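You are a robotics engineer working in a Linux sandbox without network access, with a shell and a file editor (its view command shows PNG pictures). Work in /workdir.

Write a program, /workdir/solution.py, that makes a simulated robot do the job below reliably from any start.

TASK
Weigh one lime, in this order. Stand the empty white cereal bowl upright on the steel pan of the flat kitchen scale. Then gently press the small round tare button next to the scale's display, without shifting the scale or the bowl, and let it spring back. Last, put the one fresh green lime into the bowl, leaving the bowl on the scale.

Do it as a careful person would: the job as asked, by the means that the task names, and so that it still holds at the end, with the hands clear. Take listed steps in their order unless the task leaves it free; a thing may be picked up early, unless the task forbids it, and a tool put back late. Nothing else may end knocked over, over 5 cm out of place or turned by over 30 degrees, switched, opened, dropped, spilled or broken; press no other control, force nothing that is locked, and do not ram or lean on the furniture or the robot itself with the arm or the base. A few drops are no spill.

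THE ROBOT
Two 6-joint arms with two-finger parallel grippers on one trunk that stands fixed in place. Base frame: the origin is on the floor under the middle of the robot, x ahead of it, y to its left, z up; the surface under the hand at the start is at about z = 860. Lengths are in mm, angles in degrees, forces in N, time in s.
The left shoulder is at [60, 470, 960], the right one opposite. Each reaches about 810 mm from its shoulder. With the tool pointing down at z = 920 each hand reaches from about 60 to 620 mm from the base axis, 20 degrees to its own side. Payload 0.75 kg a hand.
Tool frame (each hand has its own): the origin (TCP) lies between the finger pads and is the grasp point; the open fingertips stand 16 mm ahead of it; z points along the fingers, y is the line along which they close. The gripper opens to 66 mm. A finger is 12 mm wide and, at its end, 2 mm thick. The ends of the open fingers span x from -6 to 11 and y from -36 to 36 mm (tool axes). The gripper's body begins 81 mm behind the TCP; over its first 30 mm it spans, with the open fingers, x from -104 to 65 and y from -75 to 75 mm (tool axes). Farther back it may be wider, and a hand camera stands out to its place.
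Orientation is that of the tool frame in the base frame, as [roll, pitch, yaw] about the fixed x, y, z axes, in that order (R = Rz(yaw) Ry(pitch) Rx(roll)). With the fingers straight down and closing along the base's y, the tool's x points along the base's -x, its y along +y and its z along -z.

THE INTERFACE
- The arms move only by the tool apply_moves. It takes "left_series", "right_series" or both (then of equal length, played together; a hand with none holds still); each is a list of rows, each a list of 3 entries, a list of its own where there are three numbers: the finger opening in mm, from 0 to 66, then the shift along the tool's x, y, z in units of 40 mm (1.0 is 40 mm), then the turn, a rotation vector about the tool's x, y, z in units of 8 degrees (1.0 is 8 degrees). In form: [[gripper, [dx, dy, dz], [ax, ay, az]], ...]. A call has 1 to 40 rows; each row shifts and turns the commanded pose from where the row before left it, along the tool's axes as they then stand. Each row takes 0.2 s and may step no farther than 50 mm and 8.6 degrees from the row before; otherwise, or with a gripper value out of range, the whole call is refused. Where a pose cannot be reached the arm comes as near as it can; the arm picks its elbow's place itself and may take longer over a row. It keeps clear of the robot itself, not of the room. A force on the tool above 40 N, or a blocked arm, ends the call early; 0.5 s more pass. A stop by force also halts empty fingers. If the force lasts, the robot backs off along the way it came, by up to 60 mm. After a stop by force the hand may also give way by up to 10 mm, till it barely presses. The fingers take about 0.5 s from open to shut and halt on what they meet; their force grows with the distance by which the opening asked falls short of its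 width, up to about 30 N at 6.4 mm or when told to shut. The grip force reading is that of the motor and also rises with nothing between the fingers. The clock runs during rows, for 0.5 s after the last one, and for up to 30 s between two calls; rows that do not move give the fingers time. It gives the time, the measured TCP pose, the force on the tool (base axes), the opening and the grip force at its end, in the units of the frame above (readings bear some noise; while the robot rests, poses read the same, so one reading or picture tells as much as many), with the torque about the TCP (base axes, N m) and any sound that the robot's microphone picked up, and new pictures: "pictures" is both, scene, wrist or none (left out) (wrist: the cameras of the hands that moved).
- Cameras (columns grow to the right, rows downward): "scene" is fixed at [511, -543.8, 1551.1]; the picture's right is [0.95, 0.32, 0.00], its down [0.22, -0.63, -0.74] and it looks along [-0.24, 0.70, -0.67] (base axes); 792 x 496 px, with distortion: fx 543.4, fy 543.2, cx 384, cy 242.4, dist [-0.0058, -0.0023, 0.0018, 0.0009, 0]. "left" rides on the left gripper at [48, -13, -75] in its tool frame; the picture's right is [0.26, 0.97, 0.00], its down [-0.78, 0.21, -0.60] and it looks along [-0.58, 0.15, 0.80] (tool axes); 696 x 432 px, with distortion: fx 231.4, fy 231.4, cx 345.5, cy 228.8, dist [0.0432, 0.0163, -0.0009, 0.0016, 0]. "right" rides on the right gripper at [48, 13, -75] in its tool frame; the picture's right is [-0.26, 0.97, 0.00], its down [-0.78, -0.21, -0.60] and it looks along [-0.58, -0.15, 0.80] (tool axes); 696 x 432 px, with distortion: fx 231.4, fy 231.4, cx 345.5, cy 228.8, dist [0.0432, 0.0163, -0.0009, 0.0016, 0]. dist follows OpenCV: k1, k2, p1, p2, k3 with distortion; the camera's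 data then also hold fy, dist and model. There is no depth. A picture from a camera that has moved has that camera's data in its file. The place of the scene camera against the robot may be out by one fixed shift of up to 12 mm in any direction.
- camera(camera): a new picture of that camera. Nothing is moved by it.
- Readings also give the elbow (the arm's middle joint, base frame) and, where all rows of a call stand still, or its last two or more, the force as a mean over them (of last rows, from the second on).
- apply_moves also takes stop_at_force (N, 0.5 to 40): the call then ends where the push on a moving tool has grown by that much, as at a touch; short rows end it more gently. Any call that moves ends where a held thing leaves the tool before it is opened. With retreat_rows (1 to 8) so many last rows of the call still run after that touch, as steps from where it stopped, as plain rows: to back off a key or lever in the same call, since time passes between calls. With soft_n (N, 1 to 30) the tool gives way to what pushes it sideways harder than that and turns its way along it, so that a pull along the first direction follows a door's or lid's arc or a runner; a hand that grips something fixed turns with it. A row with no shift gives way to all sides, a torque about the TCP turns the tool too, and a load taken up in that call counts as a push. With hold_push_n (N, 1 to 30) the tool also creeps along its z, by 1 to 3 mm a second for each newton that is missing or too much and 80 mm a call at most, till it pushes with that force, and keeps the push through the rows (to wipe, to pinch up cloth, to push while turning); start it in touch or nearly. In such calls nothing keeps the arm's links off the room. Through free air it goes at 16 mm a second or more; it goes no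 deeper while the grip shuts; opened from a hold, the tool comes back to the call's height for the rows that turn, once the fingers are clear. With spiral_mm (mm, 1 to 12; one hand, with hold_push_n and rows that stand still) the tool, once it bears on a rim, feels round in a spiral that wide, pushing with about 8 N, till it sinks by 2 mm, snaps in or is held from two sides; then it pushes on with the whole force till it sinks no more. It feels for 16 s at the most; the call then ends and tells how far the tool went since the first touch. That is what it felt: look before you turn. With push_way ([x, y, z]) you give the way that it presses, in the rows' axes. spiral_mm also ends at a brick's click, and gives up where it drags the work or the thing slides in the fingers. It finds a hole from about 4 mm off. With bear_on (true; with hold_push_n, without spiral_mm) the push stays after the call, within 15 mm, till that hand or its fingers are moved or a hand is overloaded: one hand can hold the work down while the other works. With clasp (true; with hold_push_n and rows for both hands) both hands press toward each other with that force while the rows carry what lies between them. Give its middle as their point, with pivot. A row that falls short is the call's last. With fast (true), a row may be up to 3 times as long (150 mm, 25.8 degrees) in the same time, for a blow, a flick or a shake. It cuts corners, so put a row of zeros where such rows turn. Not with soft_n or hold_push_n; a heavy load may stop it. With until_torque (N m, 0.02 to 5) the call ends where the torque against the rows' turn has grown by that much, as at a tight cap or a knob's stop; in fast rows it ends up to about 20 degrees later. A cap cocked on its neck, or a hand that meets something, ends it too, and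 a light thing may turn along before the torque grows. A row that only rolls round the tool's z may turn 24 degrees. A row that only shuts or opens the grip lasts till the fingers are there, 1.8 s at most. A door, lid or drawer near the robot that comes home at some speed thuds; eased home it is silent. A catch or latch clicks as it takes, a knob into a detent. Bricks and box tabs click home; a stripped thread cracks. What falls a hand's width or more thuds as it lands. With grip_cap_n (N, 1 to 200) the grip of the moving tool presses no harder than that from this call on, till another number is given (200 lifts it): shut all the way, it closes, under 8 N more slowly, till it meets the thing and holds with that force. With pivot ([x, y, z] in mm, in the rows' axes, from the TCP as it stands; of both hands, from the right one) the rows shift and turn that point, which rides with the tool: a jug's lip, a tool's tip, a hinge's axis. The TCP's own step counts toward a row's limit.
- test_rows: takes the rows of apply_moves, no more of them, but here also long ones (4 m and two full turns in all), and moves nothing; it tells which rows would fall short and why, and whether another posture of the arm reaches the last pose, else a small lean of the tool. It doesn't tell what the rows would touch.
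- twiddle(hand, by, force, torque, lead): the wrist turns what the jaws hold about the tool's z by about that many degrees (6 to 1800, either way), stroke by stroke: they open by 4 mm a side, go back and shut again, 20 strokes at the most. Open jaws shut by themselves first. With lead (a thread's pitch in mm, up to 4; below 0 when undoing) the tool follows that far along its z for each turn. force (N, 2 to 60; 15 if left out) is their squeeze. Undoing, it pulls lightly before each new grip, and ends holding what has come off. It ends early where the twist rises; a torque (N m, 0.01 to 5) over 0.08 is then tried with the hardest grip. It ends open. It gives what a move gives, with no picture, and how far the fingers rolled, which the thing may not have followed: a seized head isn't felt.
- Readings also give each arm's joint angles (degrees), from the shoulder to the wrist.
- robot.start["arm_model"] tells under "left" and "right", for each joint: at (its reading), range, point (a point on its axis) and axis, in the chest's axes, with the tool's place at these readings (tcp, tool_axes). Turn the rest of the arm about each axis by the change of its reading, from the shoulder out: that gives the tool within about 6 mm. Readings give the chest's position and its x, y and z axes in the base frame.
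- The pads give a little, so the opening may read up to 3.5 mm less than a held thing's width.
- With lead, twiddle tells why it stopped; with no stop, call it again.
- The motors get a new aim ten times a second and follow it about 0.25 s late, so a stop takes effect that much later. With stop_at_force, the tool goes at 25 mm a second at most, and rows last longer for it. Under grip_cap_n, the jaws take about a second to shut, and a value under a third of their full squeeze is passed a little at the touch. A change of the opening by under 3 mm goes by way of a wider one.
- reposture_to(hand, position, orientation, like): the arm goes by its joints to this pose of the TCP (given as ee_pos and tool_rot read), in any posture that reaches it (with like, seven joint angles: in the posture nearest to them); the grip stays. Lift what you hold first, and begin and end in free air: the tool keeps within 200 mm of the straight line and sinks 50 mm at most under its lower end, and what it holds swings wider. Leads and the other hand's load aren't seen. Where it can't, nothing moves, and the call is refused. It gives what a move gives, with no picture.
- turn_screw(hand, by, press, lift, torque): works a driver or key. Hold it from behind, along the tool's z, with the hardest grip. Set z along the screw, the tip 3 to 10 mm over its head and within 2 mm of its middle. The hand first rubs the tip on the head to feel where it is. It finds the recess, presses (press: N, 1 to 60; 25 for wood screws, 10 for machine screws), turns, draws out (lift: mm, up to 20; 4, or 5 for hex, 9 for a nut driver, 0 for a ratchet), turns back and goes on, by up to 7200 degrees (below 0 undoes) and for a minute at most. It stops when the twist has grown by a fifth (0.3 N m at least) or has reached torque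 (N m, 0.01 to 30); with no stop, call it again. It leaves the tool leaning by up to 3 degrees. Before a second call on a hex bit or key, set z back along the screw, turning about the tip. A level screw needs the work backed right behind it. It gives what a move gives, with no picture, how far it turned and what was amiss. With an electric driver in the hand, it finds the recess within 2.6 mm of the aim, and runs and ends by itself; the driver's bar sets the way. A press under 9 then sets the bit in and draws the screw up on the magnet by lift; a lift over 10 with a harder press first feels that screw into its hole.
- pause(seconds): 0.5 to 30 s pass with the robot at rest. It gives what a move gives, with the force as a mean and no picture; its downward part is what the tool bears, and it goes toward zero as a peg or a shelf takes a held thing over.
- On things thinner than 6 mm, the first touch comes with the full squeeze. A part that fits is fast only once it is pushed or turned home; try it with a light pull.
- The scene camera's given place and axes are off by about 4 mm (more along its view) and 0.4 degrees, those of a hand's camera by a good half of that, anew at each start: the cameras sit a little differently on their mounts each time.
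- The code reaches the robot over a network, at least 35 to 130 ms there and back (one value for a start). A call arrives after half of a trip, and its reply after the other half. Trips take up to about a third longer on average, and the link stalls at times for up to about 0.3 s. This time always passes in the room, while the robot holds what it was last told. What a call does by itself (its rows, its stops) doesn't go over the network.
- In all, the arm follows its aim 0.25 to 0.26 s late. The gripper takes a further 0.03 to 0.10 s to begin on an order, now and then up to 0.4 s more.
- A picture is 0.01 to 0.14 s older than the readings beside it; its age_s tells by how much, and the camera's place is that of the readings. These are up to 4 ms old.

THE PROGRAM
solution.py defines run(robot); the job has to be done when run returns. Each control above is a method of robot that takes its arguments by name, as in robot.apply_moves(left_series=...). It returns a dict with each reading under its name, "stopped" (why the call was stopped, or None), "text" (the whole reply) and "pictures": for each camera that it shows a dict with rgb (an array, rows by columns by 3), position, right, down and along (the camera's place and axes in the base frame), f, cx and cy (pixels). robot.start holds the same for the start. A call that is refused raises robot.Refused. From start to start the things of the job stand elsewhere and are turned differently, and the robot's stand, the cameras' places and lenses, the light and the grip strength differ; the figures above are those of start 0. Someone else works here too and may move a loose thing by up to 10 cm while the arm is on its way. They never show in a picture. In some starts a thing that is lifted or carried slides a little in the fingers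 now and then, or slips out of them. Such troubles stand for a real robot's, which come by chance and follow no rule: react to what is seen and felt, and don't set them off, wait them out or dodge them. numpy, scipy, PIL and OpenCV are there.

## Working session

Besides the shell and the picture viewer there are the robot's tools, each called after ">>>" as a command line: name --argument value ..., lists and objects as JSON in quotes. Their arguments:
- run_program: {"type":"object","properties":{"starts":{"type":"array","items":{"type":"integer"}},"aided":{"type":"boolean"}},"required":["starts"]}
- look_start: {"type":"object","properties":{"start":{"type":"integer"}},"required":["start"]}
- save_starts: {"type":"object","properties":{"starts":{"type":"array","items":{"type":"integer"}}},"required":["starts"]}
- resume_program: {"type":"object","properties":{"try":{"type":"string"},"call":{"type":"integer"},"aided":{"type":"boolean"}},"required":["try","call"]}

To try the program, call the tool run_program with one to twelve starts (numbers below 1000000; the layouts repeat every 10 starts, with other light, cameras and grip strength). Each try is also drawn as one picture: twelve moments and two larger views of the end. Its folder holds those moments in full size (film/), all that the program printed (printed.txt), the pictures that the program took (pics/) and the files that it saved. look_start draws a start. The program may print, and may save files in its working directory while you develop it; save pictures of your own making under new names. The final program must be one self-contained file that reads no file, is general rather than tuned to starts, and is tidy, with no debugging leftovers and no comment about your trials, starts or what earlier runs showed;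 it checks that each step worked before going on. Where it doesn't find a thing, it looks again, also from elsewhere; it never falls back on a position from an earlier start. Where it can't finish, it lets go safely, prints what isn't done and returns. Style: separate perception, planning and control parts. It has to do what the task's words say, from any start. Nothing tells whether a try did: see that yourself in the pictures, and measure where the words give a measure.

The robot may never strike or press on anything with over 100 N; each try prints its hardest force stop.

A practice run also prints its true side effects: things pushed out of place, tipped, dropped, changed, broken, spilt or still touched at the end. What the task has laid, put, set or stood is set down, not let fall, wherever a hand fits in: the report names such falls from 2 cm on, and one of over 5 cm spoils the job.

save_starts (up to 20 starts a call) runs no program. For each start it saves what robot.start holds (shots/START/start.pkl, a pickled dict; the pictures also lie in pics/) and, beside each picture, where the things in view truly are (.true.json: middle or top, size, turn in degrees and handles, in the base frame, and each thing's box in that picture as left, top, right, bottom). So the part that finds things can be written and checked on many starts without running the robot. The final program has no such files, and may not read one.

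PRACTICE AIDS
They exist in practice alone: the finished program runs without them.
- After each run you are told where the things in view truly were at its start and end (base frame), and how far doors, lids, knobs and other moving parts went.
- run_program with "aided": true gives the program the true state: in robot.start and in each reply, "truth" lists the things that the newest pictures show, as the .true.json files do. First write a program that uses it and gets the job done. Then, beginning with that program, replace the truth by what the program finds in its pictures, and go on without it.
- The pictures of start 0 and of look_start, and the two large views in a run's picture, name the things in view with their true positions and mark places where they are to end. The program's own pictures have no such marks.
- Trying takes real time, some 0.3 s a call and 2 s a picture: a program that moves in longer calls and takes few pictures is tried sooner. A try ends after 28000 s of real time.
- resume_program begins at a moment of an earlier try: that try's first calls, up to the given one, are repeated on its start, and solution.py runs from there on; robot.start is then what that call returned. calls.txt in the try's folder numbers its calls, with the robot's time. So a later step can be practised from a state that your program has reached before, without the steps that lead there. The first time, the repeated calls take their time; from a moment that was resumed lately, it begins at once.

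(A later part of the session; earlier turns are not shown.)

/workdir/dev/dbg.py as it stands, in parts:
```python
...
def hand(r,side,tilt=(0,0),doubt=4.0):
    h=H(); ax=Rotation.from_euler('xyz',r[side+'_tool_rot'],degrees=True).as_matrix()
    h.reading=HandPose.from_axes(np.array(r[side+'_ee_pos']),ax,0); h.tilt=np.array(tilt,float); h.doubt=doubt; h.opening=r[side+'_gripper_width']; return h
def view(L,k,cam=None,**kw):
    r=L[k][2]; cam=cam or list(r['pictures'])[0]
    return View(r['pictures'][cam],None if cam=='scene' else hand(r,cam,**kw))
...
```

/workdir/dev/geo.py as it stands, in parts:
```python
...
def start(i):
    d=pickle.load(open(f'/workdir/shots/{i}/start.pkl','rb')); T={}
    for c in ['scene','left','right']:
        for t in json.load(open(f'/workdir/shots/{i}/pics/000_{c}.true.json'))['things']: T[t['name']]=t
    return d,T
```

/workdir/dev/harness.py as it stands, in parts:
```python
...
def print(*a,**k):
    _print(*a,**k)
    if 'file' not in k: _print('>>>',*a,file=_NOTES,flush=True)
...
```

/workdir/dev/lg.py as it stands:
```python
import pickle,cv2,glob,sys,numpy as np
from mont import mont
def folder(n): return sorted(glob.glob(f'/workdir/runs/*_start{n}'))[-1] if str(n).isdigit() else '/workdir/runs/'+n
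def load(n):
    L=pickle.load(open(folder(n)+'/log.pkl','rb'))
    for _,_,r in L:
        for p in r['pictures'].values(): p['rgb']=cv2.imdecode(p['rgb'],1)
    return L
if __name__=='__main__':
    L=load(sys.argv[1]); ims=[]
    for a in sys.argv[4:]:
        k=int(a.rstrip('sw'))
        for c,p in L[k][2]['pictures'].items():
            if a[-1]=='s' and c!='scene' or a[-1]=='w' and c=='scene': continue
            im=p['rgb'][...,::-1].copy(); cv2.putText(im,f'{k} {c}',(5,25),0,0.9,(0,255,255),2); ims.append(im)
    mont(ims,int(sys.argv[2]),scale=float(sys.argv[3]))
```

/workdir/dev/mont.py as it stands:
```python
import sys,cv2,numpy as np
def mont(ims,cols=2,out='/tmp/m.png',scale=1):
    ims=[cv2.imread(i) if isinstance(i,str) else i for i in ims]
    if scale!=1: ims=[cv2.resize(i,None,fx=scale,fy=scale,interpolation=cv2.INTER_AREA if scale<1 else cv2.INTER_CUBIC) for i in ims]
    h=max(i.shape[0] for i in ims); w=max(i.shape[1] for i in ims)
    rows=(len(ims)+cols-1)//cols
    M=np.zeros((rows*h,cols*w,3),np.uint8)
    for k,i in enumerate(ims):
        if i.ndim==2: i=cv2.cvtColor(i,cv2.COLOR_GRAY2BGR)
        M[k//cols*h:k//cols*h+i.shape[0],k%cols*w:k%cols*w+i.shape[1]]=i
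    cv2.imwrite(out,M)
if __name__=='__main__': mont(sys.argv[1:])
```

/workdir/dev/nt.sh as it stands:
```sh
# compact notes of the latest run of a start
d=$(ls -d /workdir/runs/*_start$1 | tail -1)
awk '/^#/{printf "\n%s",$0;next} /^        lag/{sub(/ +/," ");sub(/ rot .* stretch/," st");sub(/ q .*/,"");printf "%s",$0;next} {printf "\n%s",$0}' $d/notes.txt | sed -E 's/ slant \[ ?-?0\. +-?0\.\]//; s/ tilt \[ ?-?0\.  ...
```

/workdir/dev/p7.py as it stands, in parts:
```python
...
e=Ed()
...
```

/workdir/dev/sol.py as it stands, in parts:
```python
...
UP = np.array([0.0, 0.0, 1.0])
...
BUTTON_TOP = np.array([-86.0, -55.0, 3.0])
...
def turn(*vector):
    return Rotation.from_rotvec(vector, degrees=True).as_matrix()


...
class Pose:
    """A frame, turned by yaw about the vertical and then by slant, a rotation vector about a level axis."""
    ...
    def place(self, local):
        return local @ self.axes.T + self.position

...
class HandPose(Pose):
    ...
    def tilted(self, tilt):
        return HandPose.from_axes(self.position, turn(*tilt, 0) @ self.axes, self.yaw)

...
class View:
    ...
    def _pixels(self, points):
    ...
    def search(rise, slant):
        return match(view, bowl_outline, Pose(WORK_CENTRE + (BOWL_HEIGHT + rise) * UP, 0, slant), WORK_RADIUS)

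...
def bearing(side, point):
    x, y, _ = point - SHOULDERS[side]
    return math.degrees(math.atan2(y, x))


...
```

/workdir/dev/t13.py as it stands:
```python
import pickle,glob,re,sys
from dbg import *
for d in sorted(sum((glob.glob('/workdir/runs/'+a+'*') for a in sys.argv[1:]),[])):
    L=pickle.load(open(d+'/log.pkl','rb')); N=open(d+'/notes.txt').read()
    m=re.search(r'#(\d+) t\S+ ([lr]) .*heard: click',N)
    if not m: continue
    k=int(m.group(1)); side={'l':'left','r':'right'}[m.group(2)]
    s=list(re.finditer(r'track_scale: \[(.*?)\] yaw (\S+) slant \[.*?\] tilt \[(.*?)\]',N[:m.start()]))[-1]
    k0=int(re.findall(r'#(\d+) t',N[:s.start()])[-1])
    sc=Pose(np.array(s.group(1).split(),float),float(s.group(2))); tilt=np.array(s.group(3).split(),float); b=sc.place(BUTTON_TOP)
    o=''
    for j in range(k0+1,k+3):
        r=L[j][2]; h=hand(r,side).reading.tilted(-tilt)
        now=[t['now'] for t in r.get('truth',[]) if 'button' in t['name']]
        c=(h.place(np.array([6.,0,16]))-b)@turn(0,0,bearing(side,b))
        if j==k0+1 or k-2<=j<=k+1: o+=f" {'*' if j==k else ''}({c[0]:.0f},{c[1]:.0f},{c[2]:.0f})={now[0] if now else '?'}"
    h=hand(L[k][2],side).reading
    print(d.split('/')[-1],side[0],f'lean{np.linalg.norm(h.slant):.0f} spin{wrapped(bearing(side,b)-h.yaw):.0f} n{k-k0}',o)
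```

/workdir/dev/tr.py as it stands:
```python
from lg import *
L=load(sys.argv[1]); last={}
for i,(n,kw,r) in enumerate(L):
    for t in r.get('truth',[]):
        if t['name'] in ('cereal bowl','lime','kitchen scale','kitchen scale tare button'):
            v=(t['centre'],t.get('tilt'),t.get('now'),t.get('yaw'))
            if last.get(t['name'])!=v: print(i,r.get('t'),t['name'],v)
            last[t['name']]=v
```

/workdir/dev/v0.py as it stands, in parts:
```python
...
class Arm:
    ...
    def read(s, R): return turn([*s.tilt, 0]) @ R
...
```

>>> run_program --starts '[57,17,64,65,66,67,68,69,70,71,72,73]' --aided true

```text
start 57: the program ran to its end; ended at 118 s after 62 calls; force stops 0; side effects: none; picture: runs/016_start57/film.png
truly, at the start (base frame, mm): cereal bowl middle [440.0, 180.0, 894.0], turned -90.0 degrees; kitchen scale pan top [498.0, -20.0, 878.0], turned -90.0 degrees; kitchen scale tare button middle [394.0, -75.0, 879.0], slid to -0.0 (shut 0.0, open 2.0); lime middle [295.0, -225.0, 883.0], turned -6.0 degrees; kitchen scale middle [480.0, -20.0, 869.0], turned -90.0 degrees; teaspoon middle [530.0, -160.0, 867.0], turned -5.0 degrees; mug middle [550.0, -270.0, 907.0], turned -130.0 degrees; measuring jug middle [560.0, 350.0, 932.0], turned -120.0 degrees; mug middle [510.0, -390.0, 907.0], turned -160.0 degrees
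truly, at the end (base frame, mm): cereal bowl middle [499.0, -25.0, 912.0], turned -102.0 degrees; kitchen scale tare button middle [394.0, -75.0, 879.0], slid to -0.0 (shut 0.0, open 2.0); lime middle [508.0, -19.0, 909.0], turned 43.0 degrees
truly, parts that move: kitchen scale tare button slides from 0 (shut) to 2 (open) mm: -0 at the start, -0 to 2 on the way, -0 at the end
Done: the bowl is on the scale, tared, with the lime in it.

start 17: the program ran to its end; ended at 121 s after 70 calls; force stops 0; side effects: none; picture: runs/016_start17/film.png
truly, at the start (base frame, mm): cereal bowl middle [440.0, 180.0, 894.0], turned -90.0 degrees; kitchen scale pan top [498.0, -20.0, 878.0], turned -90.0 degrees; kitchen scale tare button middle [394.0, -75.0, 879.0], slid to -0.0 (shut 0.0, open 2.0); lime middle [295.0, -225.0, 883.0], turned -6.0 degrees; kitchen scale middle [480.0, -20.0, 869.0], turned -90.0 degrees; teaspoon middle [530.0, -160.0, 867.0], turned -5.0 degrees; mug middle [550.0, -270.0, 907.0], turned -130.0 degrees; measuring jug middle [560.0, 350.0, 932.0], turned -120.0 degrees; mug middle [510.0, -390.0, 907.0], turned -160.0 degrees
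truly, at the end (base frame, mm): cereal bowl middle [499.0, -22.0, 912.0], turned -100.0 degrees; kitchen scale pan top [498.0, -20.0, 878.0], turned -90.0 degrees; kitchen scale tare button middle [394.0, -75.0, 879.0], slid to -0.0 (shut 0.0, open 2.0); lime middle [507.0, -17.0, 909.0], turned 38.0 degrees
truly, parts that move: kitchen scale tare button slides from 0 (shut) to 2 (open) mm: -0 at the start, -0 to 1.2 on the way, -0 at the end
Done: the bowl is on the scale, tared, with the lime in it.

start 64: the program ran to its end; ended at 117 s after 66 calls; force stops 0; side effects: none; picture: runs/016_start64/film.png
truly, at the start (base frame, mm): cereal bowl middle [440.0, 180.0, 894.0], turned -90.0 degrees; kitchen scale pan top [498.0, -20.0, 878.0], turned -90.0 degrees; kitchen scale tare button middle [394.0, -75.0, 879.0], slid to -0.0 (shut 0.0, open 2.0); lime middle [431.0, -272.0, 883.0], turned 146.0 degrees; kitchen scale middle [480.0, -20.0, 869.0], turned -90.0 degrees; teaspoon middle [530.0, -160.0, 867.0], turned -5.0 degrees; mug middle [550.0, -270.0, 907.0], turned -130.0 degrees; measuring jug middle [560.0, 350.0, 932.0], turned -120.0 degrees; mug middle [510.0, -390.0, 907.0], turned -160.0 degrees
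truly, at the end (base frame, mm): cereal bowl middle [498.0, -23.0, 912.0], turned -101.0 degrees; kitchen scale pan top [498.0, -20.0, 878.0], turned -90.0 degrees; kitchen scale tare button middle [394.0, -75.0, 879.0], slid to -0.0 (shut 0.0, open 2.0); lime middle [509.0, -11.0, 910.0], turned -135.0 degrees
truly, parts that move: kitchen scale tare button slides from 0 (shut) to 2 (open) mm: -0 at the start, -0 to 2 on the way, -0 at the end
Done: the bowl is on the scale, tared, with the lime in it.

start 65: the program ran to its end; ended at 123 s after 72 calls; force stops 0; side effects: none; picture: runs/016_start65/film.png
truly, at the start (base frame, mm): cereal bowl middle [490.0, 180.0, 894.0], turned -90.0 degrees; kitchen scale pan top [548.0, -20.0, 878.0], turned -90.0 degrees; kitchen scale tare button middle [444.0, -75.0, 879.0], slid to -0.0 (shut 0.0, open 2.0); lime middle [340.0, -230.0, 883.0], turned -170.0 degrees; kitchen scale middle [530.0, -20.0, 869.0], turned -90.0 degrees; teaspoon middle [580.0, -160.0, 867.0], turned -5.0 degrees; mug middle [600.0, -270.0, 907.0], turned -130.0 degrees
truly, at the end (base frame, mm): cereal bowl middle [549.0, -19.0, 912.0], turned -104.0 degrees; kitchen scale pan top [548.0, -20.0, 878.0], turned -90.0 degrees; kitchen scale tare button middle [444.0, -75.0, 879.0], slid to -0.0 (shut 0.0, open 2.0); lime middle [559.0, -4.0, 910.0], turned -141.0 degrees
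truly, parts that move: kitchen scale tare button slides from 0 (shut) to 2 (open) mm: -0 at the start, -0 to 2 on the way, -0 at the end
Done: the bowl is on the scale, tared, with the lime in it.

start 66: the program ran to its end; ended at 179 s after 111 calls; force stops 0; side effects: none; picture: runs/016_start66/film.png
truly, at the start (base frame, mm): cereal bowl middle [440.0, 180.0, 894.0], turned -90.0 degrees; kitchen scale pan top [498.0, -20.0, 878.0], turned -90.0 degrees; kitchen scale tare button middle [394.0, -75.0, 879.0], slid to -0.0 (shut 0.0, open 2.0); lime middle [381.0, -233.0, 883.0], turned -155.0 degrees; kitchen scale middle [480.0, -20.0, 869.0], turned -90.0 degrees; teaspoon middle [530.0, -160.0, 867.0], turned -5.0 degrees; mug middle [550.0, -270.0, 907.0], turned -130.0 degrees; measuring jug middle [560.0, 350.0, 932.0], turned -120.0 degrees; mug middle [510.0, -390.0, 907.0], turned -160.0 degrees
truly, at the end (base frame, mm): cereal bowl middle [500.0, -20.0, 912.0], turned -101.0 degrees; kitchen scale tare button middle [394.0, -75.0, 879.0], slid to -0.0 (shut 0.0, open 2.0); lime middle [507.0, -8.0, 909.0], turned -137.0 degrees
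truly, parts that move: kitchen scale tare button slides from 0 (shut) to 2 (open) mm: -0 at the start, -0 to 1.8 on the way, -0 at the end
Setback: the bowl slid in the fingers.
Setback: the bowl slid in the fingers.
Done: the bowl is on the scale, tared, with the lime in it.

start 67: the program ran to its end; ended at 114 s after 62 calls; force stops 0; side effects: none; picture: runs/016_start67/film.png
truly, at the start (base frame, mm): cereal bowl middle [440.0, 180.0, 894.0], turned -90.0 degrees; kitchen scale pan top [498.0, -20.0, 878.0], turned -90.0 degrees; kitchen scale tare button middle [394.0, -75.0, 879.0], slid to -0.0 (shut 0.0, open 2.0); lime middle [295.0, -225.0, 883.0], turned -6.0 degrees; kitchen scale middle [480.0, -20.0, 869.0], turned -90.0 degrees; teaspoon middle [530.0, -160.0, 867.0], turned -5.0 degrees; mug middle [550.0, -270.0, 907.0], turned -130.0 degrees; measuring jug middle [560.0, 350.0, 932.0], turned -120.0 degrees; mug middle [510.0, -390.0, 907.0], turned -160.0 degrees
truly, at the end (base frame, mm): cereal bowl middle [499.0, -14.0, 912.0], turned -100.0 degrees; kitchen scale tare button middle [394.0, -75.0, 879.0], slid to -0.0 (shut 0.0, open 2.0); lime middle [510.0, -6.0, 909.0], turned 42.0 degrees
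truly, parts that move: kitchen scale tare button slides from 0 (shut) to 2 (open) mm: -0 at the start, -0 to 2 on the way, -0 at the end
Done: the bowl is on the scale, tared, with the lime in it.

start 68: the program ran to its end; ended at 123 s after 66 calls; force stops 0; side effects: none; picture: runs/016_start68/film.png
truly, at the start (base frame, mm): cereal bowl middle [490.0, 230.0, 894.0], turned -90.0 degrees; kitchen scale pan top [548.0, 30.0, 878.0], turned -90.0 degrees; kitchen scale tare button middle [444.0, -25.0, 879.0], slid to -0.0 (shut 0.0, open 2.0); lime middle [302.0, -168.0, 883.0], turned 123.0 degrees; kitchen scale middle [530.0, 30.0, 869.0], turned -90.0 degrees; teaspoon middle [580.0, -110.0, 867.0], turned -5.0 degrees; mug middle [600.0, -220.0, 907.0], turned -130.0 degrees; measuring jug middle [610.0, 400.0, 932.0], turned -120.0 degrees
truly, at the end (base frame, mm): cereal bowl middle [542.0, 26.0, 912.0], turned -109.0 degrees; kitchen scale pan top [548.0, 30.0, 878.0], turned -90.0 degrees; kitchen scale tare button middle [444.0, -25.0, 879.0], slid to -0.0 (shut 0.0, open 2.0); lime middle [548.0, 40.0, 909.0], turned -112.0 degrees
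truly, parts that move: kitchen scale tare button slides from 0 (shut) to 2 (open) mm: -0 at the start, -0 to 2 on the way, -0 at the end
Done: the bowl is on the scale, tared, with the lime in it.

start 69: the program ran to its end; ended at 120 s after 64 calls; force stops 0; side effects: none; picture: runs/016_start69/film.png
truly, at the start (base frame, mm): cereal bowl middle [440.0, 180.0, 894.0], turned -90.0 degrees; kitchen scale pan top [498.0, -20.0, 878.0], turned -90.0 degrees; kitchen scale tare button middle [394.0, -75.0, 879.0], slid to -0.0 (shut 0.0, open 2.0); lime middle [283.0, -53.0, 883.0], turned -172.0 degrees; kitchen scale middle [480.0, -20.0, 869.0], turned -90.0 degrees; teaspoon middle [530.0, -160.0, 867.0], turned -5.0 degrees; mug middle [550.0, -270.0, 907.0], turned -130.0 degrees; measuring jug middle [560.0, 350.0, 932.0], turned -120.0 degrees; mug middle [510.0, -390.0, 907.0], turned -160.0 degrees
truly, at the end (base frame, mm): cereal bowl middle [500.0, -26.0, 912.0], turned -101.0 degrees; kitchen scale pan top [498.0, -20.0, 878.0], turned -90.0 degrees; kitchen scale tare button middle [394.0, -75.0, 879.0], slid to -0.0 (shut 0.0, open 2.0); lime middle [513.0, -18.0, 909.0], turned -136.0 degrees
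truly, parts that move: kitchen scale tare button slides from 0 (shut) to 2 (open) mm: -0 at the start, -0 to 2 on the way, -0 at the end
Done: the bowl is on the scale, tared, with the lime in it.

start 70: the program ran to its end; ended at 117 s after 62 calls; force stops 0; side effects: none; picture: runs/016_start70/film.png
truly, at the start (base frame, mm): cereal bowl middle [490.0, 230.0, 894.0], turned -90.0 degrees; kitchen scale pan top [548.0, 30.0, 878.0], turned -90.0 degrees; kitchen scale tare button middle [444.0, -25.0, 879.0], slid to -0.0 (shut 0.0, open 2.0); lime middle [423.0, -167.0, 883.0], turned -149.0 degrees; kitchen scale middle [530.0, 30.0, 869.0], turned -90.0 degrees; teaspoon middle [580.0, -110.0, 867.0], turned -5.0 degrees; mug middle [600.0, -220.0, 907.0], turned -130.0 degrees; measuring jug middle [610.0, 400.0, 932.0], turned -120.0 degrees; mug middle [560.0, -340.0, 907.0], turned -160.0 degrees
truly, at the end (base frame, mm): cereal bowl middle [540.0, 23.0, 912.0], turned -105.0 degrees; kitchen scale pan top [548.0, 30.0, 878.0], turned -90.0 degrees; kitchen scale tare button middle [444.0, -25.0, 879.0], slid to -0.0 (shut 0.0, open 2.0); lime middle [546.0, 39.0, 910.0], turned -118.0 degrees
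truly, parts that move: kitchen scale tare button slides from 0 (shut) to 2 (open) mm: -0 at the start, -0 to 1.5 on the way, -0 at the end
Done: the bowl is on the scale, tared, with the lime in it.

start 71: the program ran to its end; ended at 112 s after 65 calls; force stops 0; side effects: none; picture: runs/016_start71/film.png
truly, at the start (base frame, mm): cereal bowl middle [440.0, 180.0, 894.0], turned -90.0 degrees; kitchen scale pan top [498.0, -20.0, 878.0], turned -90.0 degrees; kitchen scale tare button middle [394.0, -75.0, 879.0], slid to -0.0 (shut 0.0, open 2.0); lime middle [294.0, -253.0, 883.0], turned 163.0 degrees; kitchen scale middle [480.0, -20.0, 869.0], turned -90.0 degrees; teaspoon middle [530.0, -160.0, 867.0], turned -5.0 degrees; mug middle [550.0, -270.0, 907.0], turned -130.0 degrees; measuring jug middle [560.0, 350.0, 932.0], turned -120.0 degrees; mug middle [510.0, -390.0, 907.0], turned -160.0 degrees
truly, at the end (base frame, mm): cereal bowl middle [498.0, -24.0, 912.0], turned -100.0 degrees; kitchen scale pan top [498.0, -20.0, 878.0], turned -90.0 degrees; kitchen scale tare button middle [394.0, -75.0, 879.0], slid to -0.0 (shut 0.0, open 2.0); lime middle [510.0, -16.0, 909.0], turned -137.0 degrees; mug middle [510.0, -390.0, 907.0], turned -160.0 degrees
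truly, parts that move: kitchen scale tare button slides from 0 (shut) to 2 (open) mm: -0 at the start, -0 to 2 on the way, -0 at the end; kettle switch turns from 0 (shut) to 14 (open) degrees: 0 at the start, 0 to 0 on the way, 0 at the end
Done: the bowl is on the scale, tared, with the lime in it.

start 72: the program ran to its end; ended at 116 s after 64 calls; force stops 0; side effects: none; picture: runs/016_start72/film.png
truly, at the start (base frame, mm): cereal bowl middle [440.0, 180.0, 894.0], turned -90.0 degrees; kitchen scale pan top [498.0, -20.0, 878.0], turned -90.0 degrees; kitchen scale tare button middle [394.0, -75.0, 879.0], slid to -0.0 (shut 0.0, open 2.0); lime middle [406.0, -253.0, 883.0], turned -101.0 degrees; kitchen scale middle [480.0, -20.0, 869.0], turned -90.0 degrees; teaspoon middle [530.0, -160.0, 867.0], turned -5.0 degrees; mug middle [550.0, -270.0, 907.0], turned -130.0 degrees; measuring jug middle [560.0, 350.0, 932.0], turned -120.0 degrees; mug middle [510.0, -390.0, 907.0], turned -160.0 degrees
truly, at the end (base frame, mm): cereal bowl middle [499.0, -15.0, 912.0], turned -106.0 degrees; kitchen scale pan top [498.0, -20.0, 878.0], turned -90.0 degrees; kitchen scale tare button middle [394.0, -75.0, 879.0], slid to -0.0 (shut 0.0, open 2.0); lime middle [513.0, -4.0, 910.0], turned 43.0 degrees
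truly, parts that move: kitchen scale tare button slides from 0 (shut) to 2 (open) mm: -0 at the start, -0 to 2 on the way, -0 at the end
Done: the bowl is on the scale, tared, with the lime in it.

start 73: the program ran to its end; ended at 122 s after 66 calls; force stops 0; side effects: none; picture: runs/016_start73/film.png
truly, at the start (base frame, mm): cereal bowl middle [490.0, 230.0, 894.0], turned -90.0 degrees; kitchen scale pan top [548.0, 30.0, 878.0], turned -90.0 degrees; kitchen scale tare button middle [444.0, -25.0, 879.0], slid to -0.0 (shut 0.0, open 2.0); lime middle [282.0, -59.0, 883.0], turned 122.0 degrees; kitchen scale middle [530.0, 30.0, 869.0], turned -90.0 degrees; teaspoon middle [580.0, -110.0, 867.0], turned -5.0 degrees; mug middle [600.0, -220.0, 907.0], turned -130.0 degrees; measuring jug middle [610.0, 400.0, 932.0], turned -120.0 degrees; mug middle [560.0, -340.0, 907.0], turned -160.0 degrees
truly, at the end (base frame, mm): cereal bowl middle [545.0, 34.0, 912.0], turned -106.0 degrees; kitchen scale pan top [548.0, 30.0, 878.0], turned -90.0 degrees; kitchen scale tare button middle [444.0, -25.0, 879.0], slid to -0.0 (shut 0.0, open 2.0); lime middle [560.0, 24.0, 910.0], turned 131.0 degrees
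truly, parts that move: kitchen scale tare button slides from 0 (shut) to 2 (open) mm: -0 at the start, -0 to 2 on the way, -0 at the end
Done: the bowl is on the scale, tared, with the lime in it.
```

```bash
cd /workdir/dev; python an.py 016; python t13.py 016; python tr.py 66 | grep bowl | head -40 | cut -c1-70 | awk '{printf "%s | ",$0} NR%2==0{print ""}' | sed 's/cereal bowl//g'; sh nt.sh 17 | grep -B8 -A6 click | cut -c1-140
```

```text
016_start17 lgrip9 fall1 rgrip43 fall3 off[ 1. -2.] shift0 tilt0 F28 0.92 0.91 0.98 1.00 0.90 None: [] ['True'] lean ['24'] ['click'] []
016_start57 lgrip10 fall1 rgrip41 fall5 off[ 1. -5.] shift0 tilt0 F30 0.90 0.91 0.98 0.98 0.90 None: [] ['True'] lean ['23'] ['click'] []
016_start64 lgrip10 fall0 rgrip41 fall1 off[ 0. -3.] shift0 tilt0 F28 0.92 0.90 0.93 0.78 0.97 None: [] ['True'] lean ['24'] ['click'] []
016_start65 lgrip10 fall0 rgrip43 fall5 off[1. 1.] shift0 tilt0 F34 0.93 0.91 0.97 0.92 0.93 None: [] ['True'] lean ['32'] ['click'] []
016_start66 lgrip10 w18@12 w11@15 fall1 lgrip10 w17@34 w14@37 w10@38 fall0 lgrip10 fall1 rgrip42 fall1 off[ 3. -1.] shift1 tilt0 F29 0.90 0.92 1.00 0.90 0.89 None: [] ['True'] lean ['23'] ['click'] ['Setback: the bowl slid in the fingers.', 'Setback: the bowl slid in the fingers.']
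016_start67 lgrip9 fall0 rgrip43 fall7 off[1. 6.] shift0 tilt0 F32 0.89 0.89 0.98 1.00 0.94 None: [] ['True'] lean ['26'] ['click'] []
016_start68 lgrip10 fall0 rgrip43 fall12 off[-6. -4.] shift0 tilt0 F37 0.93 0.90 0.92 0.75 0.92 None: ['track_scale'] ['True'] lean ['38'] ['click'] []
016_start69 lgrip10 fall2 rgrip43 fall3 off[ 2. -6.] shift0 tilt0 F27 0.94 0.91 0.97 0.90 0.95 None: [] ['True'] lean ['22'] ['click'] []
016_start70 lgrip10 fall0 rgrip44 fall11 off[-8. -7.] shift0 tilt0 F37 0.72 0.90 0.98 1.00 0.93 None: [] ['True'] lean ['41'] ['click'] []
016_start71 lgrip9 fall1 rgrip43 fall2 off[ 0. -4.] shift0 tilt0 F28 0.93 0.92 0.97 0.88 0.92 None: [] ['True'] lean ['22'] ['click'] []
016_start72 lgrip11 fall0 rgrip43 fall6 off[1. 5.] shift0 tilt0 F28 0.77 0.92 1.00 1.00 0.97 None: [] ['True'] lean ['23'] ['click'] []
016_start73 lgrip10 fall2 lgrip42 fall4 off[-3.  4.] shift0 tilt0 F31 0.92 0.90 0.93 0.78 0.93 None: [] ['True'] lean ['30'] ['click'] []
016_start17 r lean23 spin-1 n13  (-6,0,5)=-0.0 (-2,-0,-7)=0.5 (-2,-0,-8)=0.7 *(-1,-0,-8)=0.9 (-1,-0,-8)=1.2
016_start57 r lean22 spin-0 n6  (-6,-1,6)=-0.0 (1,1,6)=-0.0 (0,1,4)=0.6 *(0,1,3)=1.9 (0,1,2)=2.0
016_start64 r lean20 spin-0 n7  (-8,-1,4)=-0.0 (0,1,1)=-0.0 (-2,1,-3)=0.4 *(-2,1,-3)=0.9 (-2,0,-4)=2.0
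016_start65 r lean21 spin-0 n9  (-5,-1,6)=-0.0 (-0,0,-2)=-0.0 (-1,1,-4)=0.1 *(-1,1,-5)=0.9 (-1,0,-6)=2.0
016_start66 r lean20 spin-0 n7  (-8,1,3)=-0.0 (0,-1,1)=-0.0 (-2,-0,-3)=-0.0 *(-2,-1,-4)=1.0 (-2,-1,-5)=1.8
016_start67 r lean22 spin-0 n6  (-7,-0,4)=-0.0 (0,0,3)=-0.0 (1,0,2)=0.5 *(1,0,0)=1.8 (1,0,-0)=2.0
016_start68 r lean19 spin-0 n8  (-5,0,32)=-0.0 (-2,-0,-0)=0.3 (-1,-0,-0)=0.4 *(-1,-0,-2)=1.4 (-1,-1,-3)=2.0
016_start69 r lean22 spin0 n7  (-6,-1,5)=-0.0 (-0,-1,2)=-0.0 (-1,-1,0)=0.2 *(-1,-1,-0)=0.9 (-0,-1,-2)=2.0
016_start70 r lean18 spin-1 n5  (-2,1,8)=-0.0 (-0,1,7)=-0.0 (1,1,7)=-0.0 *(-1,1,2)=1.2 (-0,0,2)=1.5
016_start71 r lean24 spin0 n8  (-6,-0,5)=-0.0 (-1,0,2)=-0.0 (-1,0,1)=0.7 *(-1,-0,0)=1.4 (-1,-0,-1)=2.0
016_start72 r lean22 spin0 n7  (-7,-0,5)=-0.0 (-1,0,1)=-0.0 (-1,0,-0)=0.2 *(-1,0,-2)=1.6 (-1,0,-2)=2.0
016_start73 r lean23 spin0 n8  (-4,-1,8)=-0.0 (-0,-0,0)=-0.0 (0,-0,-0)=0.0 *(-0,-0,-3)=2.0 (-0,-0,-3)=2.0
0 0.0  ([440.0, 180.0, 894.0], 0, None, -90.0) | 11 27.1  ([440.0, 179.0, 895.0], 1, None, -91.0) | 
12 29.1  ([420.0, 190.0, 919.0], 29, None, -97.0) | 14 31.7  ([428.0, 180.0, 906.0], 26, None, -96.0) | 
15 32.6  ([439.0, 174.0, 910.0], 2, None, -93.0) | 16 33.6  ([438.0, 176.0, 905.0], 2, None, -93.0) | 
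17 34.5  ([438.0, 176.0, 903.0], 2, None, -93.0) | 18 35.5  ([439.0, 177.0, 900.0], 2, None, -93.0) | 
19 36.5  ([438.0, 177.0, 897.0], 2, None, -93.0) | 20 37.4  ([440.0, 176.0, 895.0], 1, None, -93.0) | 
21 38.4  ([440.0, 176.0, 894.0], 0, None, -93.0) | 22 39.3  ([440.0, 177.0, 895.0], 2, None, -91.0) | 
23 40.7  ([441.0, 176.0, 894.0], 0, None, -91.0) | 33 60.6  ([443.0, 175.0, 895.0], 1, None, -91.0) | 
34 62.6  ([427.0, 185.0, 921.0], 25, None, -94.0) | 36 64.7  ([434.0, 178.0, 908.0], 23, None, -94.0) | 
37 65.7  ([436.0, 179.0, 901.0], 13, None, -93.0) | 38 66.6  ([442.0, 175.0, 910.0], 2, None, -92.0) | 
39 67.5  ([442.0, 174.0, 907.0], 2, None, -92.0) | 40 68.5  ([442.0, 174.0, 903.0], 2, None, -92.0) | 
41 69.4  ([442.0, 174.0, 901.0], 2, None, -92.0) | 42 70.4  ([442.0, 174.0, 897.0], 2, None, -92.0) | 
43 71.3  ([443.0, 173.0, 895.0], 2, None, -92.0) | 44 72.3  ([443.0, 173.0, 894.0], 1, None, -92.0) | 
45 73.2  ([443.0, 173.0, 894.0], 0, None, -91.0) | 46 74.2  ([444.0, 173.0, 894.0], 1, None, -91.0) | 
47 75.6  ([445.0, 173.0, 894.0], 0, None, -91.0) | 57 95.5  ([446.0, 171.0, 894.0], 1, None, -92.0) | 
58 97.5  ([442.0, 175.0, 953.0], 2, None, -92.0) | 59 None  ([442.0, 175.0, 954.0], 2, None, -92.0) | 
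60 102.0  ([496.0, -13.0, 939.0], 4, None, -101.0) | 62 103.8  ([498.0, -20.0, 934.0], 4, None, -101.0) | 
63 104.7  ([499.0, -21.0, 935.0], 4, None, -101.0) | 64 105.7  ([498.0, -22.0, 931.0], 4, None, -101.0) | 
65 106.6  ([497.0, -21.0, 924.0], 4, None, -101.0) | 66 107.6  ([497.0, -21.0, 921.0], 4, None, -101.0) | 
67 108.5  ([498.0, -20.0, 919.0], 4, None, -101.0) | 69 110.4  ([498.0, -20.0, 915.0], 4, None, -101.0) | 
70 111.4  ([499.0, -20.0, 914.0], 4, None, -101.0) | 71 112.3  ([500.0, -21.0, 914.0], 3, None, -101.0) | 
#40 t71.2 r n2 [384.6, -73.6, 906.7] F[2.5, 2.0, 5.7] w0.0/25.5 lag [-0.5 -0.6 -2.6] st 454
#41 t72.2 r n2 [384.0, -74.1, 904.6] F[2.4, 3.5, 5.4] w0.0/25.9 lag [-0.5 0.1 -2.7] st 452
#42 t73.2 r n2 [383.1, -75.1, 902.2] F[2.2, 4.0, 4.4] w0.0/25.9 lag [-1.2 -0. -3.1] st 451
#43 t74.3 r n2 [383.4, -75.8, 900.9] F[-0.8, -0.3, 6.2] w0.0/25.7 lag [-1.1 -0.3 -2.4] st 450
#44 t75.3 r n2 [383.6, -76.1, 899.5] F[0.6, 3.4, 6.0] w0.0/25.6 lag [-1. -0.5 -1.8] st 450
#45 t76.3 r n2 [383.6, -76.0, 897.7] F[1.8, 2.4, 6.1] w0.0/25.9 lag [-0.9 -0.5 -1.6] st 449
#46 t77.3 r n2 [383.5, -76.1, 896.5] F[2.3, 1.7, 7.4] w0.0/25.3 lag [-1. -0.6 -0.8] st 449
#47 t78.4 r n2 [383.6, -76.1, 896.2] F[1.3, 1.0, 12.0] w0.0/25.9 lag [-0.9 -0.6 0.9] st 448
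#48 t79.4 r n2 [384.0, -75.6, 896.3] F[0.6, 0.7, 13.3] w0.0/25.9 ['heard: click'] lag [-0.5 -0.2 3. ] st 448
#49 t80.4 r n2 [384.4, -75.2, 896.2] F[0.6, 1.4, 19.2] w0.0/25.4 lag [-0.1 0.2 6.4] st 447
#50 t82.2 r n6 [382.7, -76.4, 990.0] F[0.6, 0.7, -9.4] w0.0/25.7 lag [ -0.8 -0.4 -28.2] st 494
#51 t84.9 r n10 [383.1, -76.3, 992.5] F[0.0, 1.7, -7.5] w0.0/25.4 ['right'] lag [ -0.4 -0.3 -25.7] st 494
 track_scale: [474.1 -18.8 883.8] yaw -0.1 tilt [-1.1 -3.3] sup 0.98 seen 0.72 (0.3s)
 reads_zero: True
#52 t86.3 r n2 [383.4, -75.8, 1002.4] F[-1.4, 0.8, -9.5] w0.0/25.5 lag [ -0.1 0.2 -27.6] st 500
```

```bash
cd /workdir/dev; cat > t16.py <<'EOF'
import pickle,glob,re,sys
from dbg import *
E=[]
for d in sorted(sum((glob.glob('/workdir/runs/'+a+'*') for a in sys.argv[1:]),[])):
    L=pickle.load(open(d+'/log.pkl','rb')); N=open(d+'/notes.txt').read()
    m=re.search(r'#(\d+) t\S+ ([lr]) .*heard: click',N)
    if not m: continue
    k=int(m.group(1)); side={'l':'left','r':'right'}[m.group(2)]
    S=list(re.finditer(r'track_scale: \[(.*?)\] yaw (\S+) slant \[.*?\] tilt \[(.*?)\] sup (\S+) seen (\S+)',N))
    S=[s for s in S if s.start()<m.start()][-3:]+[s for s in S if s.start()>m.start()][:1]
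    now=lambda j:[t['now'] for t in L[j][2].get('truth',[]) if 'button' in t['name']][0]
    o='';e=[]
    for s in S:
        sc=Pose(np.array(s.group(1).split(),float),float(s.group(2))); tilt=np.array(s.group(3).split(),float); b=sc.place(BUTTON_TOP)
        h=hand(L[k][2],side).reading.tilted(-tilt); c=(h.place(np.array([6.,0,16]))+now(k)*UP-b)@turn(0,0,bearing(side,b))
        o+=f' ({c[0]:5.1f},{c[1]:4.1f},{c[2]:5.1f}) t{tilt[0]:4.1f},{tilt[1]:4.1f}'; e.append(c)
    E.append(e); print(d.split('/')[-1],o,f'{now(k)} {now(k+1)}')
E=np.array(E); print(E.mean(0),E.std(0))
EOF
python t16.py 014 015 016
```

```text
014_start38  (  7.1,-8.3, -1.6) t-1.5, 1.9 (  5.8,-2.9,  1.8) t-1.5, 1.8 (  4.6,-0.5,  2.4) t-1.4, 1.8 (  4.5,-4.0,  2.0) t 0.7, 3.1 2.0 2.0
014_start40  ( -0.1, 2.1, -0.3) t-3.4, 0.7 (  1.1, 0.6,  0.0) t-3.2, 0.4 (  1.9, 0.0,  0.2) t-2.9, 0.2 (  1.1, 1.5,  0.6) t-3.4, 0.1 2.0 2.0
014_start43  (  2.1,-5.3, -5.0) t 0.9, 0.1 (  2.5,-1.5, -1.0) t 2.5,-0.4 (  2.3,-0.8, -1.8) t 2.4,-0.4 (  2.5,-2.7, -2.2) t 2.4,-0.4 1.1 1.8
014_start44  (  4.2,-0.1,  0.8) t-1.6,-0.4 (  4.1,-0.1,  0.7) t-1.5,-0.7 (  3.4,-0.3,  1.0) t-1.4,-0.7 (  3.1,-0.9,  1.2) t-1.5,-0.8 1.1 2.0
014_start45  (  4.4, 1.8, -1.5) t-1.1,-2.2 (  3.0, 0.9, -0.1) t-1.2,-2.6 (  2.7, 0.8,  0.3) t-1.2,-2.8 (  2.4, 2.2,  0.6) t-1.1,-2.9 2.0 2.0
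014_start46  (  3.2,-6.8, -3.2) t-1.4, 1.8 (  3.2,-2.5, -1.8) t-0.8, 1.6 (  2.7,-0.5, -1.6) t-0.4, 1.5 (  2.8,-3.8, -1.8) t-0.2, 1.6 1.7 2.0
014_start47  (  1.2, 6.8, -4.2) t-1.2,-0.6 (  2.5, 2.6, -0.5) t-1.2,-0.8 (  3.6, 0.7,  0.6) t-1.0,-1.0 (  1.2, 3.8,  0.8) t-1.0,-1.3 2.0 2.0
014_start48  (  3.7,-5.8, -3.9) t-0.6, 1.9 (  3.2,-2.5, -2.8) t-0.3, 1.8 (  2.6,-0.7, -2.5) t-0.2, 2.0 (  2.0,-6.5, -3.3) t 0.3, 2.1 1.4 2.0
014_start49  (  2.3,-2.1, -4.0) t-0.3, 0.7 (  2.4,-0.6, -2.4) t 0.2, 0.6 (  2.2,-0.5, -1.6) t 0.4, 0.6 (  1.3,-0.2, -1.2) t 0.7, 1.1 1.0 1.8
014_start50  (  2.5,-1.0, -0.2) t-4.0, 0.5 (  3.1,-0.6,  2.3) t-3.8, 0.3 (  3.4,-0.5,  2.7) t-3.6, 0.3 (  3.2, 0.2,  2.9) t-3.4, 0.1 2.0 2.0
014_start51  (  1.3,-4.6, -4.5) t 1.8,-0.6 (  2.2,-1.1, -3.8) t 2.5,-0.7 (  2.1, 0.1, -2.9) t 2.7,-0.6 (  1.8,-0.9, -2.8) t 3.2,-0.6 2.0 2.0
014_start52  (  3.3,-10.0, -8.0) t-0.9, 0.2 (  3.2,-3.0, -3.3) t-0.4, 0.1 (  2.5,-0.2, -1.8) t-0.2, 0.1 (  2.1,-6.3, -3.2) t 0.6, 0.1 1.5 2.0
015_start47  (  1.1, 6.6, -3.8) t-1.3,-0.8 (  1.8, 2.6, -0.4) t-1.3,-1.0 (  3.1, 0.5,  0.7) t-1.0,-1.3 (  1.2, 3.4,  1.1) t-1.0,-1.6 0.9 2.0
015_start53  (  2.8,-5.4, -2.4) t 1.3,-0.2 (  1.6,-1.6, -0.7) t 1.7,-0.4 (  2.0,-0.4, -1.7) t 1.7,-0.4 (  2.0,-2.5, -2.1) t 2.0,-0.4 1.7 2.0
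015_start54  (  3.3, 0.9,  0.4) t-1.7, 0.7 (  3.5, 0.4,  0.8) t-1.5, 0.6 (  3.7,-0.2,  1.1) t-1.3, 0.3 (  2.6, 0.7,  2.0) t-1.1, 0.7 1.8 2.0
015_start55  (  3.1, 4.4,  0.5) t-0.6,-0.8 (  2.1, 2.5,  2.7) t-1.0,-1.0 (  3.4, 0.5,  2.3) t-1.1,-1.2 (  2.3, 3.2,  2.5) t-1.1,-1.5 2.0 2.0
015_start56  (  3.3,-5.5, -2.8) t-1.0, 2.5 (  3.4,-2.5, -2.5) t-0.5, 2.6 (  2.7,-1.2, -1.8) t-0.0, 2.4 (  3.0,-4.3, -2.3) t 0.2, 2.4 1.6 2.0
015_start57  (  0.7, 7.1,  0.4) t-1.1,-0.8 (  1.8, 2.5,  3.8) t-1.2,-1.0 (  2.8, 0.3,  4.2) t-1.0,-1.2 (  1.7, 3.3,  5.3) t-1.0,-1.5 1.4 -0.0
015_start58  (  7.4,-6.4, -1.2) t 0.1, 2.2 (  5.1,-3.1, -1.8) t 0.3, 2.2 (  2.7,-0.6,  0.3) t 1.5, 3.1 (  3.2,-5.3, -1.7) t 1.4, 3.4 1.3 2.0
015_start59  (  3.4,-2.0, -0.4) t 0.3, 0.4 (  3.2,-0.8, -0.1) t 0.6, 0.1 (  3.0,-0.6,  0.5) t 0.8,-0.0 (  3.4,-1.6,  0.3) t 0.8, 0.0 2.0 2.0
015_start60  (  2.5,-1.4, -4.2) t-3.8,-0.6 (  1.6, 0.1, -3.0) t-3.7,-0.8 (  1.8,-0.2, -2.6) t-3.7,-1.0 (  1.0, 0.8, -2.7) t-3.6,-1.0 0.9 1.5
015_start61  (  2.6,-5.5, -7.2) t 1.0,-0.8 (  2.6,-2.0, -2.6) t 1.6,-1.0 (  2.4,-0.3, -1.3) t 2.1,-1.2 (  2.5,-1.5, -1.8) t 2.7,-1.2 1.7 2.0
015_start62  (  2.9,-6.9, -2.3) t 0.6, 0.5 (  3.8,-2.2, -1.8) t 1.1, 0.4 (  2.4,-0.2, -0.7) t 1.3, 0.4 (  2.6,-6.2, -2.3) t 1.7, 0.6 2.0 2.0
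015_start63  (  2.3,-3.2,  0.8) t 1.8,-0.4 (  2.3,-0.8, -0.9) t 1.9,-0.5 (  2.0, 0.1, -1.6) t 1.9,-0.5 (  1.8,-1.5, -1.6) t 2.0,-0.4 0.8 2.0
016_start17  ( -2.8, 5.1, -7.6) t-1.1,-2.5 ( -1.8, 0.9, -7.5) t-1.2,-2.9 ( -1.3,-0.1, -6.8) t-1.0,-3.1 ( -3.6, 2.0, -6.7) t-1.1,-3.3 0.9 1.2
016_start57  ( -2.0, 6.3,  0.6) t-1.4,-1.7 ( -0.9, 2.5,  3.3) t-1.3,-1.8 (  0.1, 0.9,  4.4) t-1.0,-2.0 ( -2.1, 3.5,  5.0) t-1.0,-2.3 1.9 2.0
016_start64  ( -2.6, 2.0, -4.2) t-1.8, 1.1 ( -1.9, 1.3, -2.9) t-1.6, 0.8 ( -2.0, 0.5, -2.3) t-1.4, 0.6 ( -3.1, 1.0, -2.0) t-1.4, 0.9 0.9 2.0
016_start65  ( -1.2, 3.4, -4.4) t-0.5,-0.4 ( -1.6, 1.1, -4.0) t-0.9,-0.6 ( -1.2, 0.6, -3.7) t-1.0,-0.7 ( -1.8, 2.4, -3.8) t-1.0,-1.0 0.9 2.0
016_start66  ( -0.3,-7.7, -3.3) t-1.4, 1.1 ( -0.6,-2.9, -3.7) t-0.9, 1.2 ( -1.6,-0.7, -3.1) t-0.8, 1.2 ( -1.4,-4.6, -3.7) t-0.5, 1.4 1.0 1.8
016_start67  ( -1.3, 6.3,  0.8) t-0.7,-1.2 (  0.2, 1.8,  1.5) t-0.7,-1.5 (  0.6, 0.3,  2.1) t-0.8,-1.8 ( -1.6, 2.8,  1.9) t-0.9,-2.0 1.8 2.0
016_start68  (  1.3,-7.3, -5.2) t-1.8, 2.2 ( -0.1,-1.7, -0.8) t-1.5, 2.1 ( -1.2,-0.3, -0.2) t-1.4, 2.2 ( -2.9,-0.1,  1.0) t 1.5, 5.3 1.4 2.0
016_start69  ( -0.6,-2.3, -1.4) t 0.2, 0.2 ( -1.1,-0.9, -0.2) t 0.5, 0.2 ( -1.3,-0.9,  0.5) t 0.6, 0.0 ( -1.1,-1.6,  0.5) t 0.9, 0.1 0.9 2.0
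016_start70  ( -0.4, 0.0, -0.3) t-4.1, 0.8 (  0.4,-0.2,  0.2) t-3.9, 0.8 ( -0.6, 0.5,  3.1) t-3.9, 0.8 ( -0.3, 0.7,  1.5) t-3.7, 0.6 1.2 1.5
016_start71  ( -1.8,-3.3, -1.3) t 1.8, 0.0 ( -1.4,-1.0, -0.2) t 2.4,-0.2 ( -1.0,-0.1,  1.5) t 2.7,-0.5 ( -1.4,-1.2,  1.0) t 3.1,-0.6 1.4 2.0
016_start72  ( -0.9,-6.8, -2.1) t 0.2, 0.4 ( -0.5,-2.1, -0.9) t 0.3, 0.3 ( -1.2, 0.2, -0.2) t 0.4, 0.3 ( -4.2,-1.1,  0.8) t 2.1, 3.5 1.6 2.0
016_start73  ( -0.3,-4.2, -3.3) t 1.3, 0.1 (  0.3,-1.4, -2.0) t 2.0,-0.1 ( -0.4,-0.2, -0.8) t 2.1,-0.2 ( -0.5,-1.8, -1.1) t 2.5,-0.2 2.0 2.0
[[ 1.6 -1.6 -2.5]
 [ 1.7 -0.5 -0.9]
 [ 1.5 -0.1 -0.3]
 [ 0.9 -0.8 -0.4]] [[2.4 5.  2.4]
 [2.  1.8 2.3]
 [1.9 0.5 2.3]
 [2.3 3.  2.5]]
```

```bash
cd /workdir/dev; python - <<'EOF'
from dbg import *
ims=[]
for n in ('016_start17','016_start57','016_start65','016_start67'):
    L=load(n)
    ks=[k for k in range(len(L)) if 'right' in L[k][2]['pictures'] and L[k][2]['right_gripper_width']>65]
    for k in (ks[0],ks[1]):
        v=view(L,k,'right'); h=hand(L[k][2],'right'); im=(v.rgb[...,::-1]**0.6*255).astype(np.uint8); z=2
        im=cv2.resize(im,None,fx=z,fy=z,interpolation=cv2.INTER_CUBIC)
        for y in (-33,33):
            for x in (6,-6):
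                p=v._pixels(h.reading.place(np.array([x,y,16.]))); cv2.circle(im,tuple(np.rint((p+.5)*z-.5).astype(int).tolist()),2,(0,0,255),-1)
        im=im[240:580,300:1160].copy(); cv2.putText(im,f'{n} {k} f{v.focal[0]:.0f}',(5,25),0,0.8,(0,255,255),2); ims.append(im)
mont(ims,2,scale=1)
EOF
```

```text
(no output)
```

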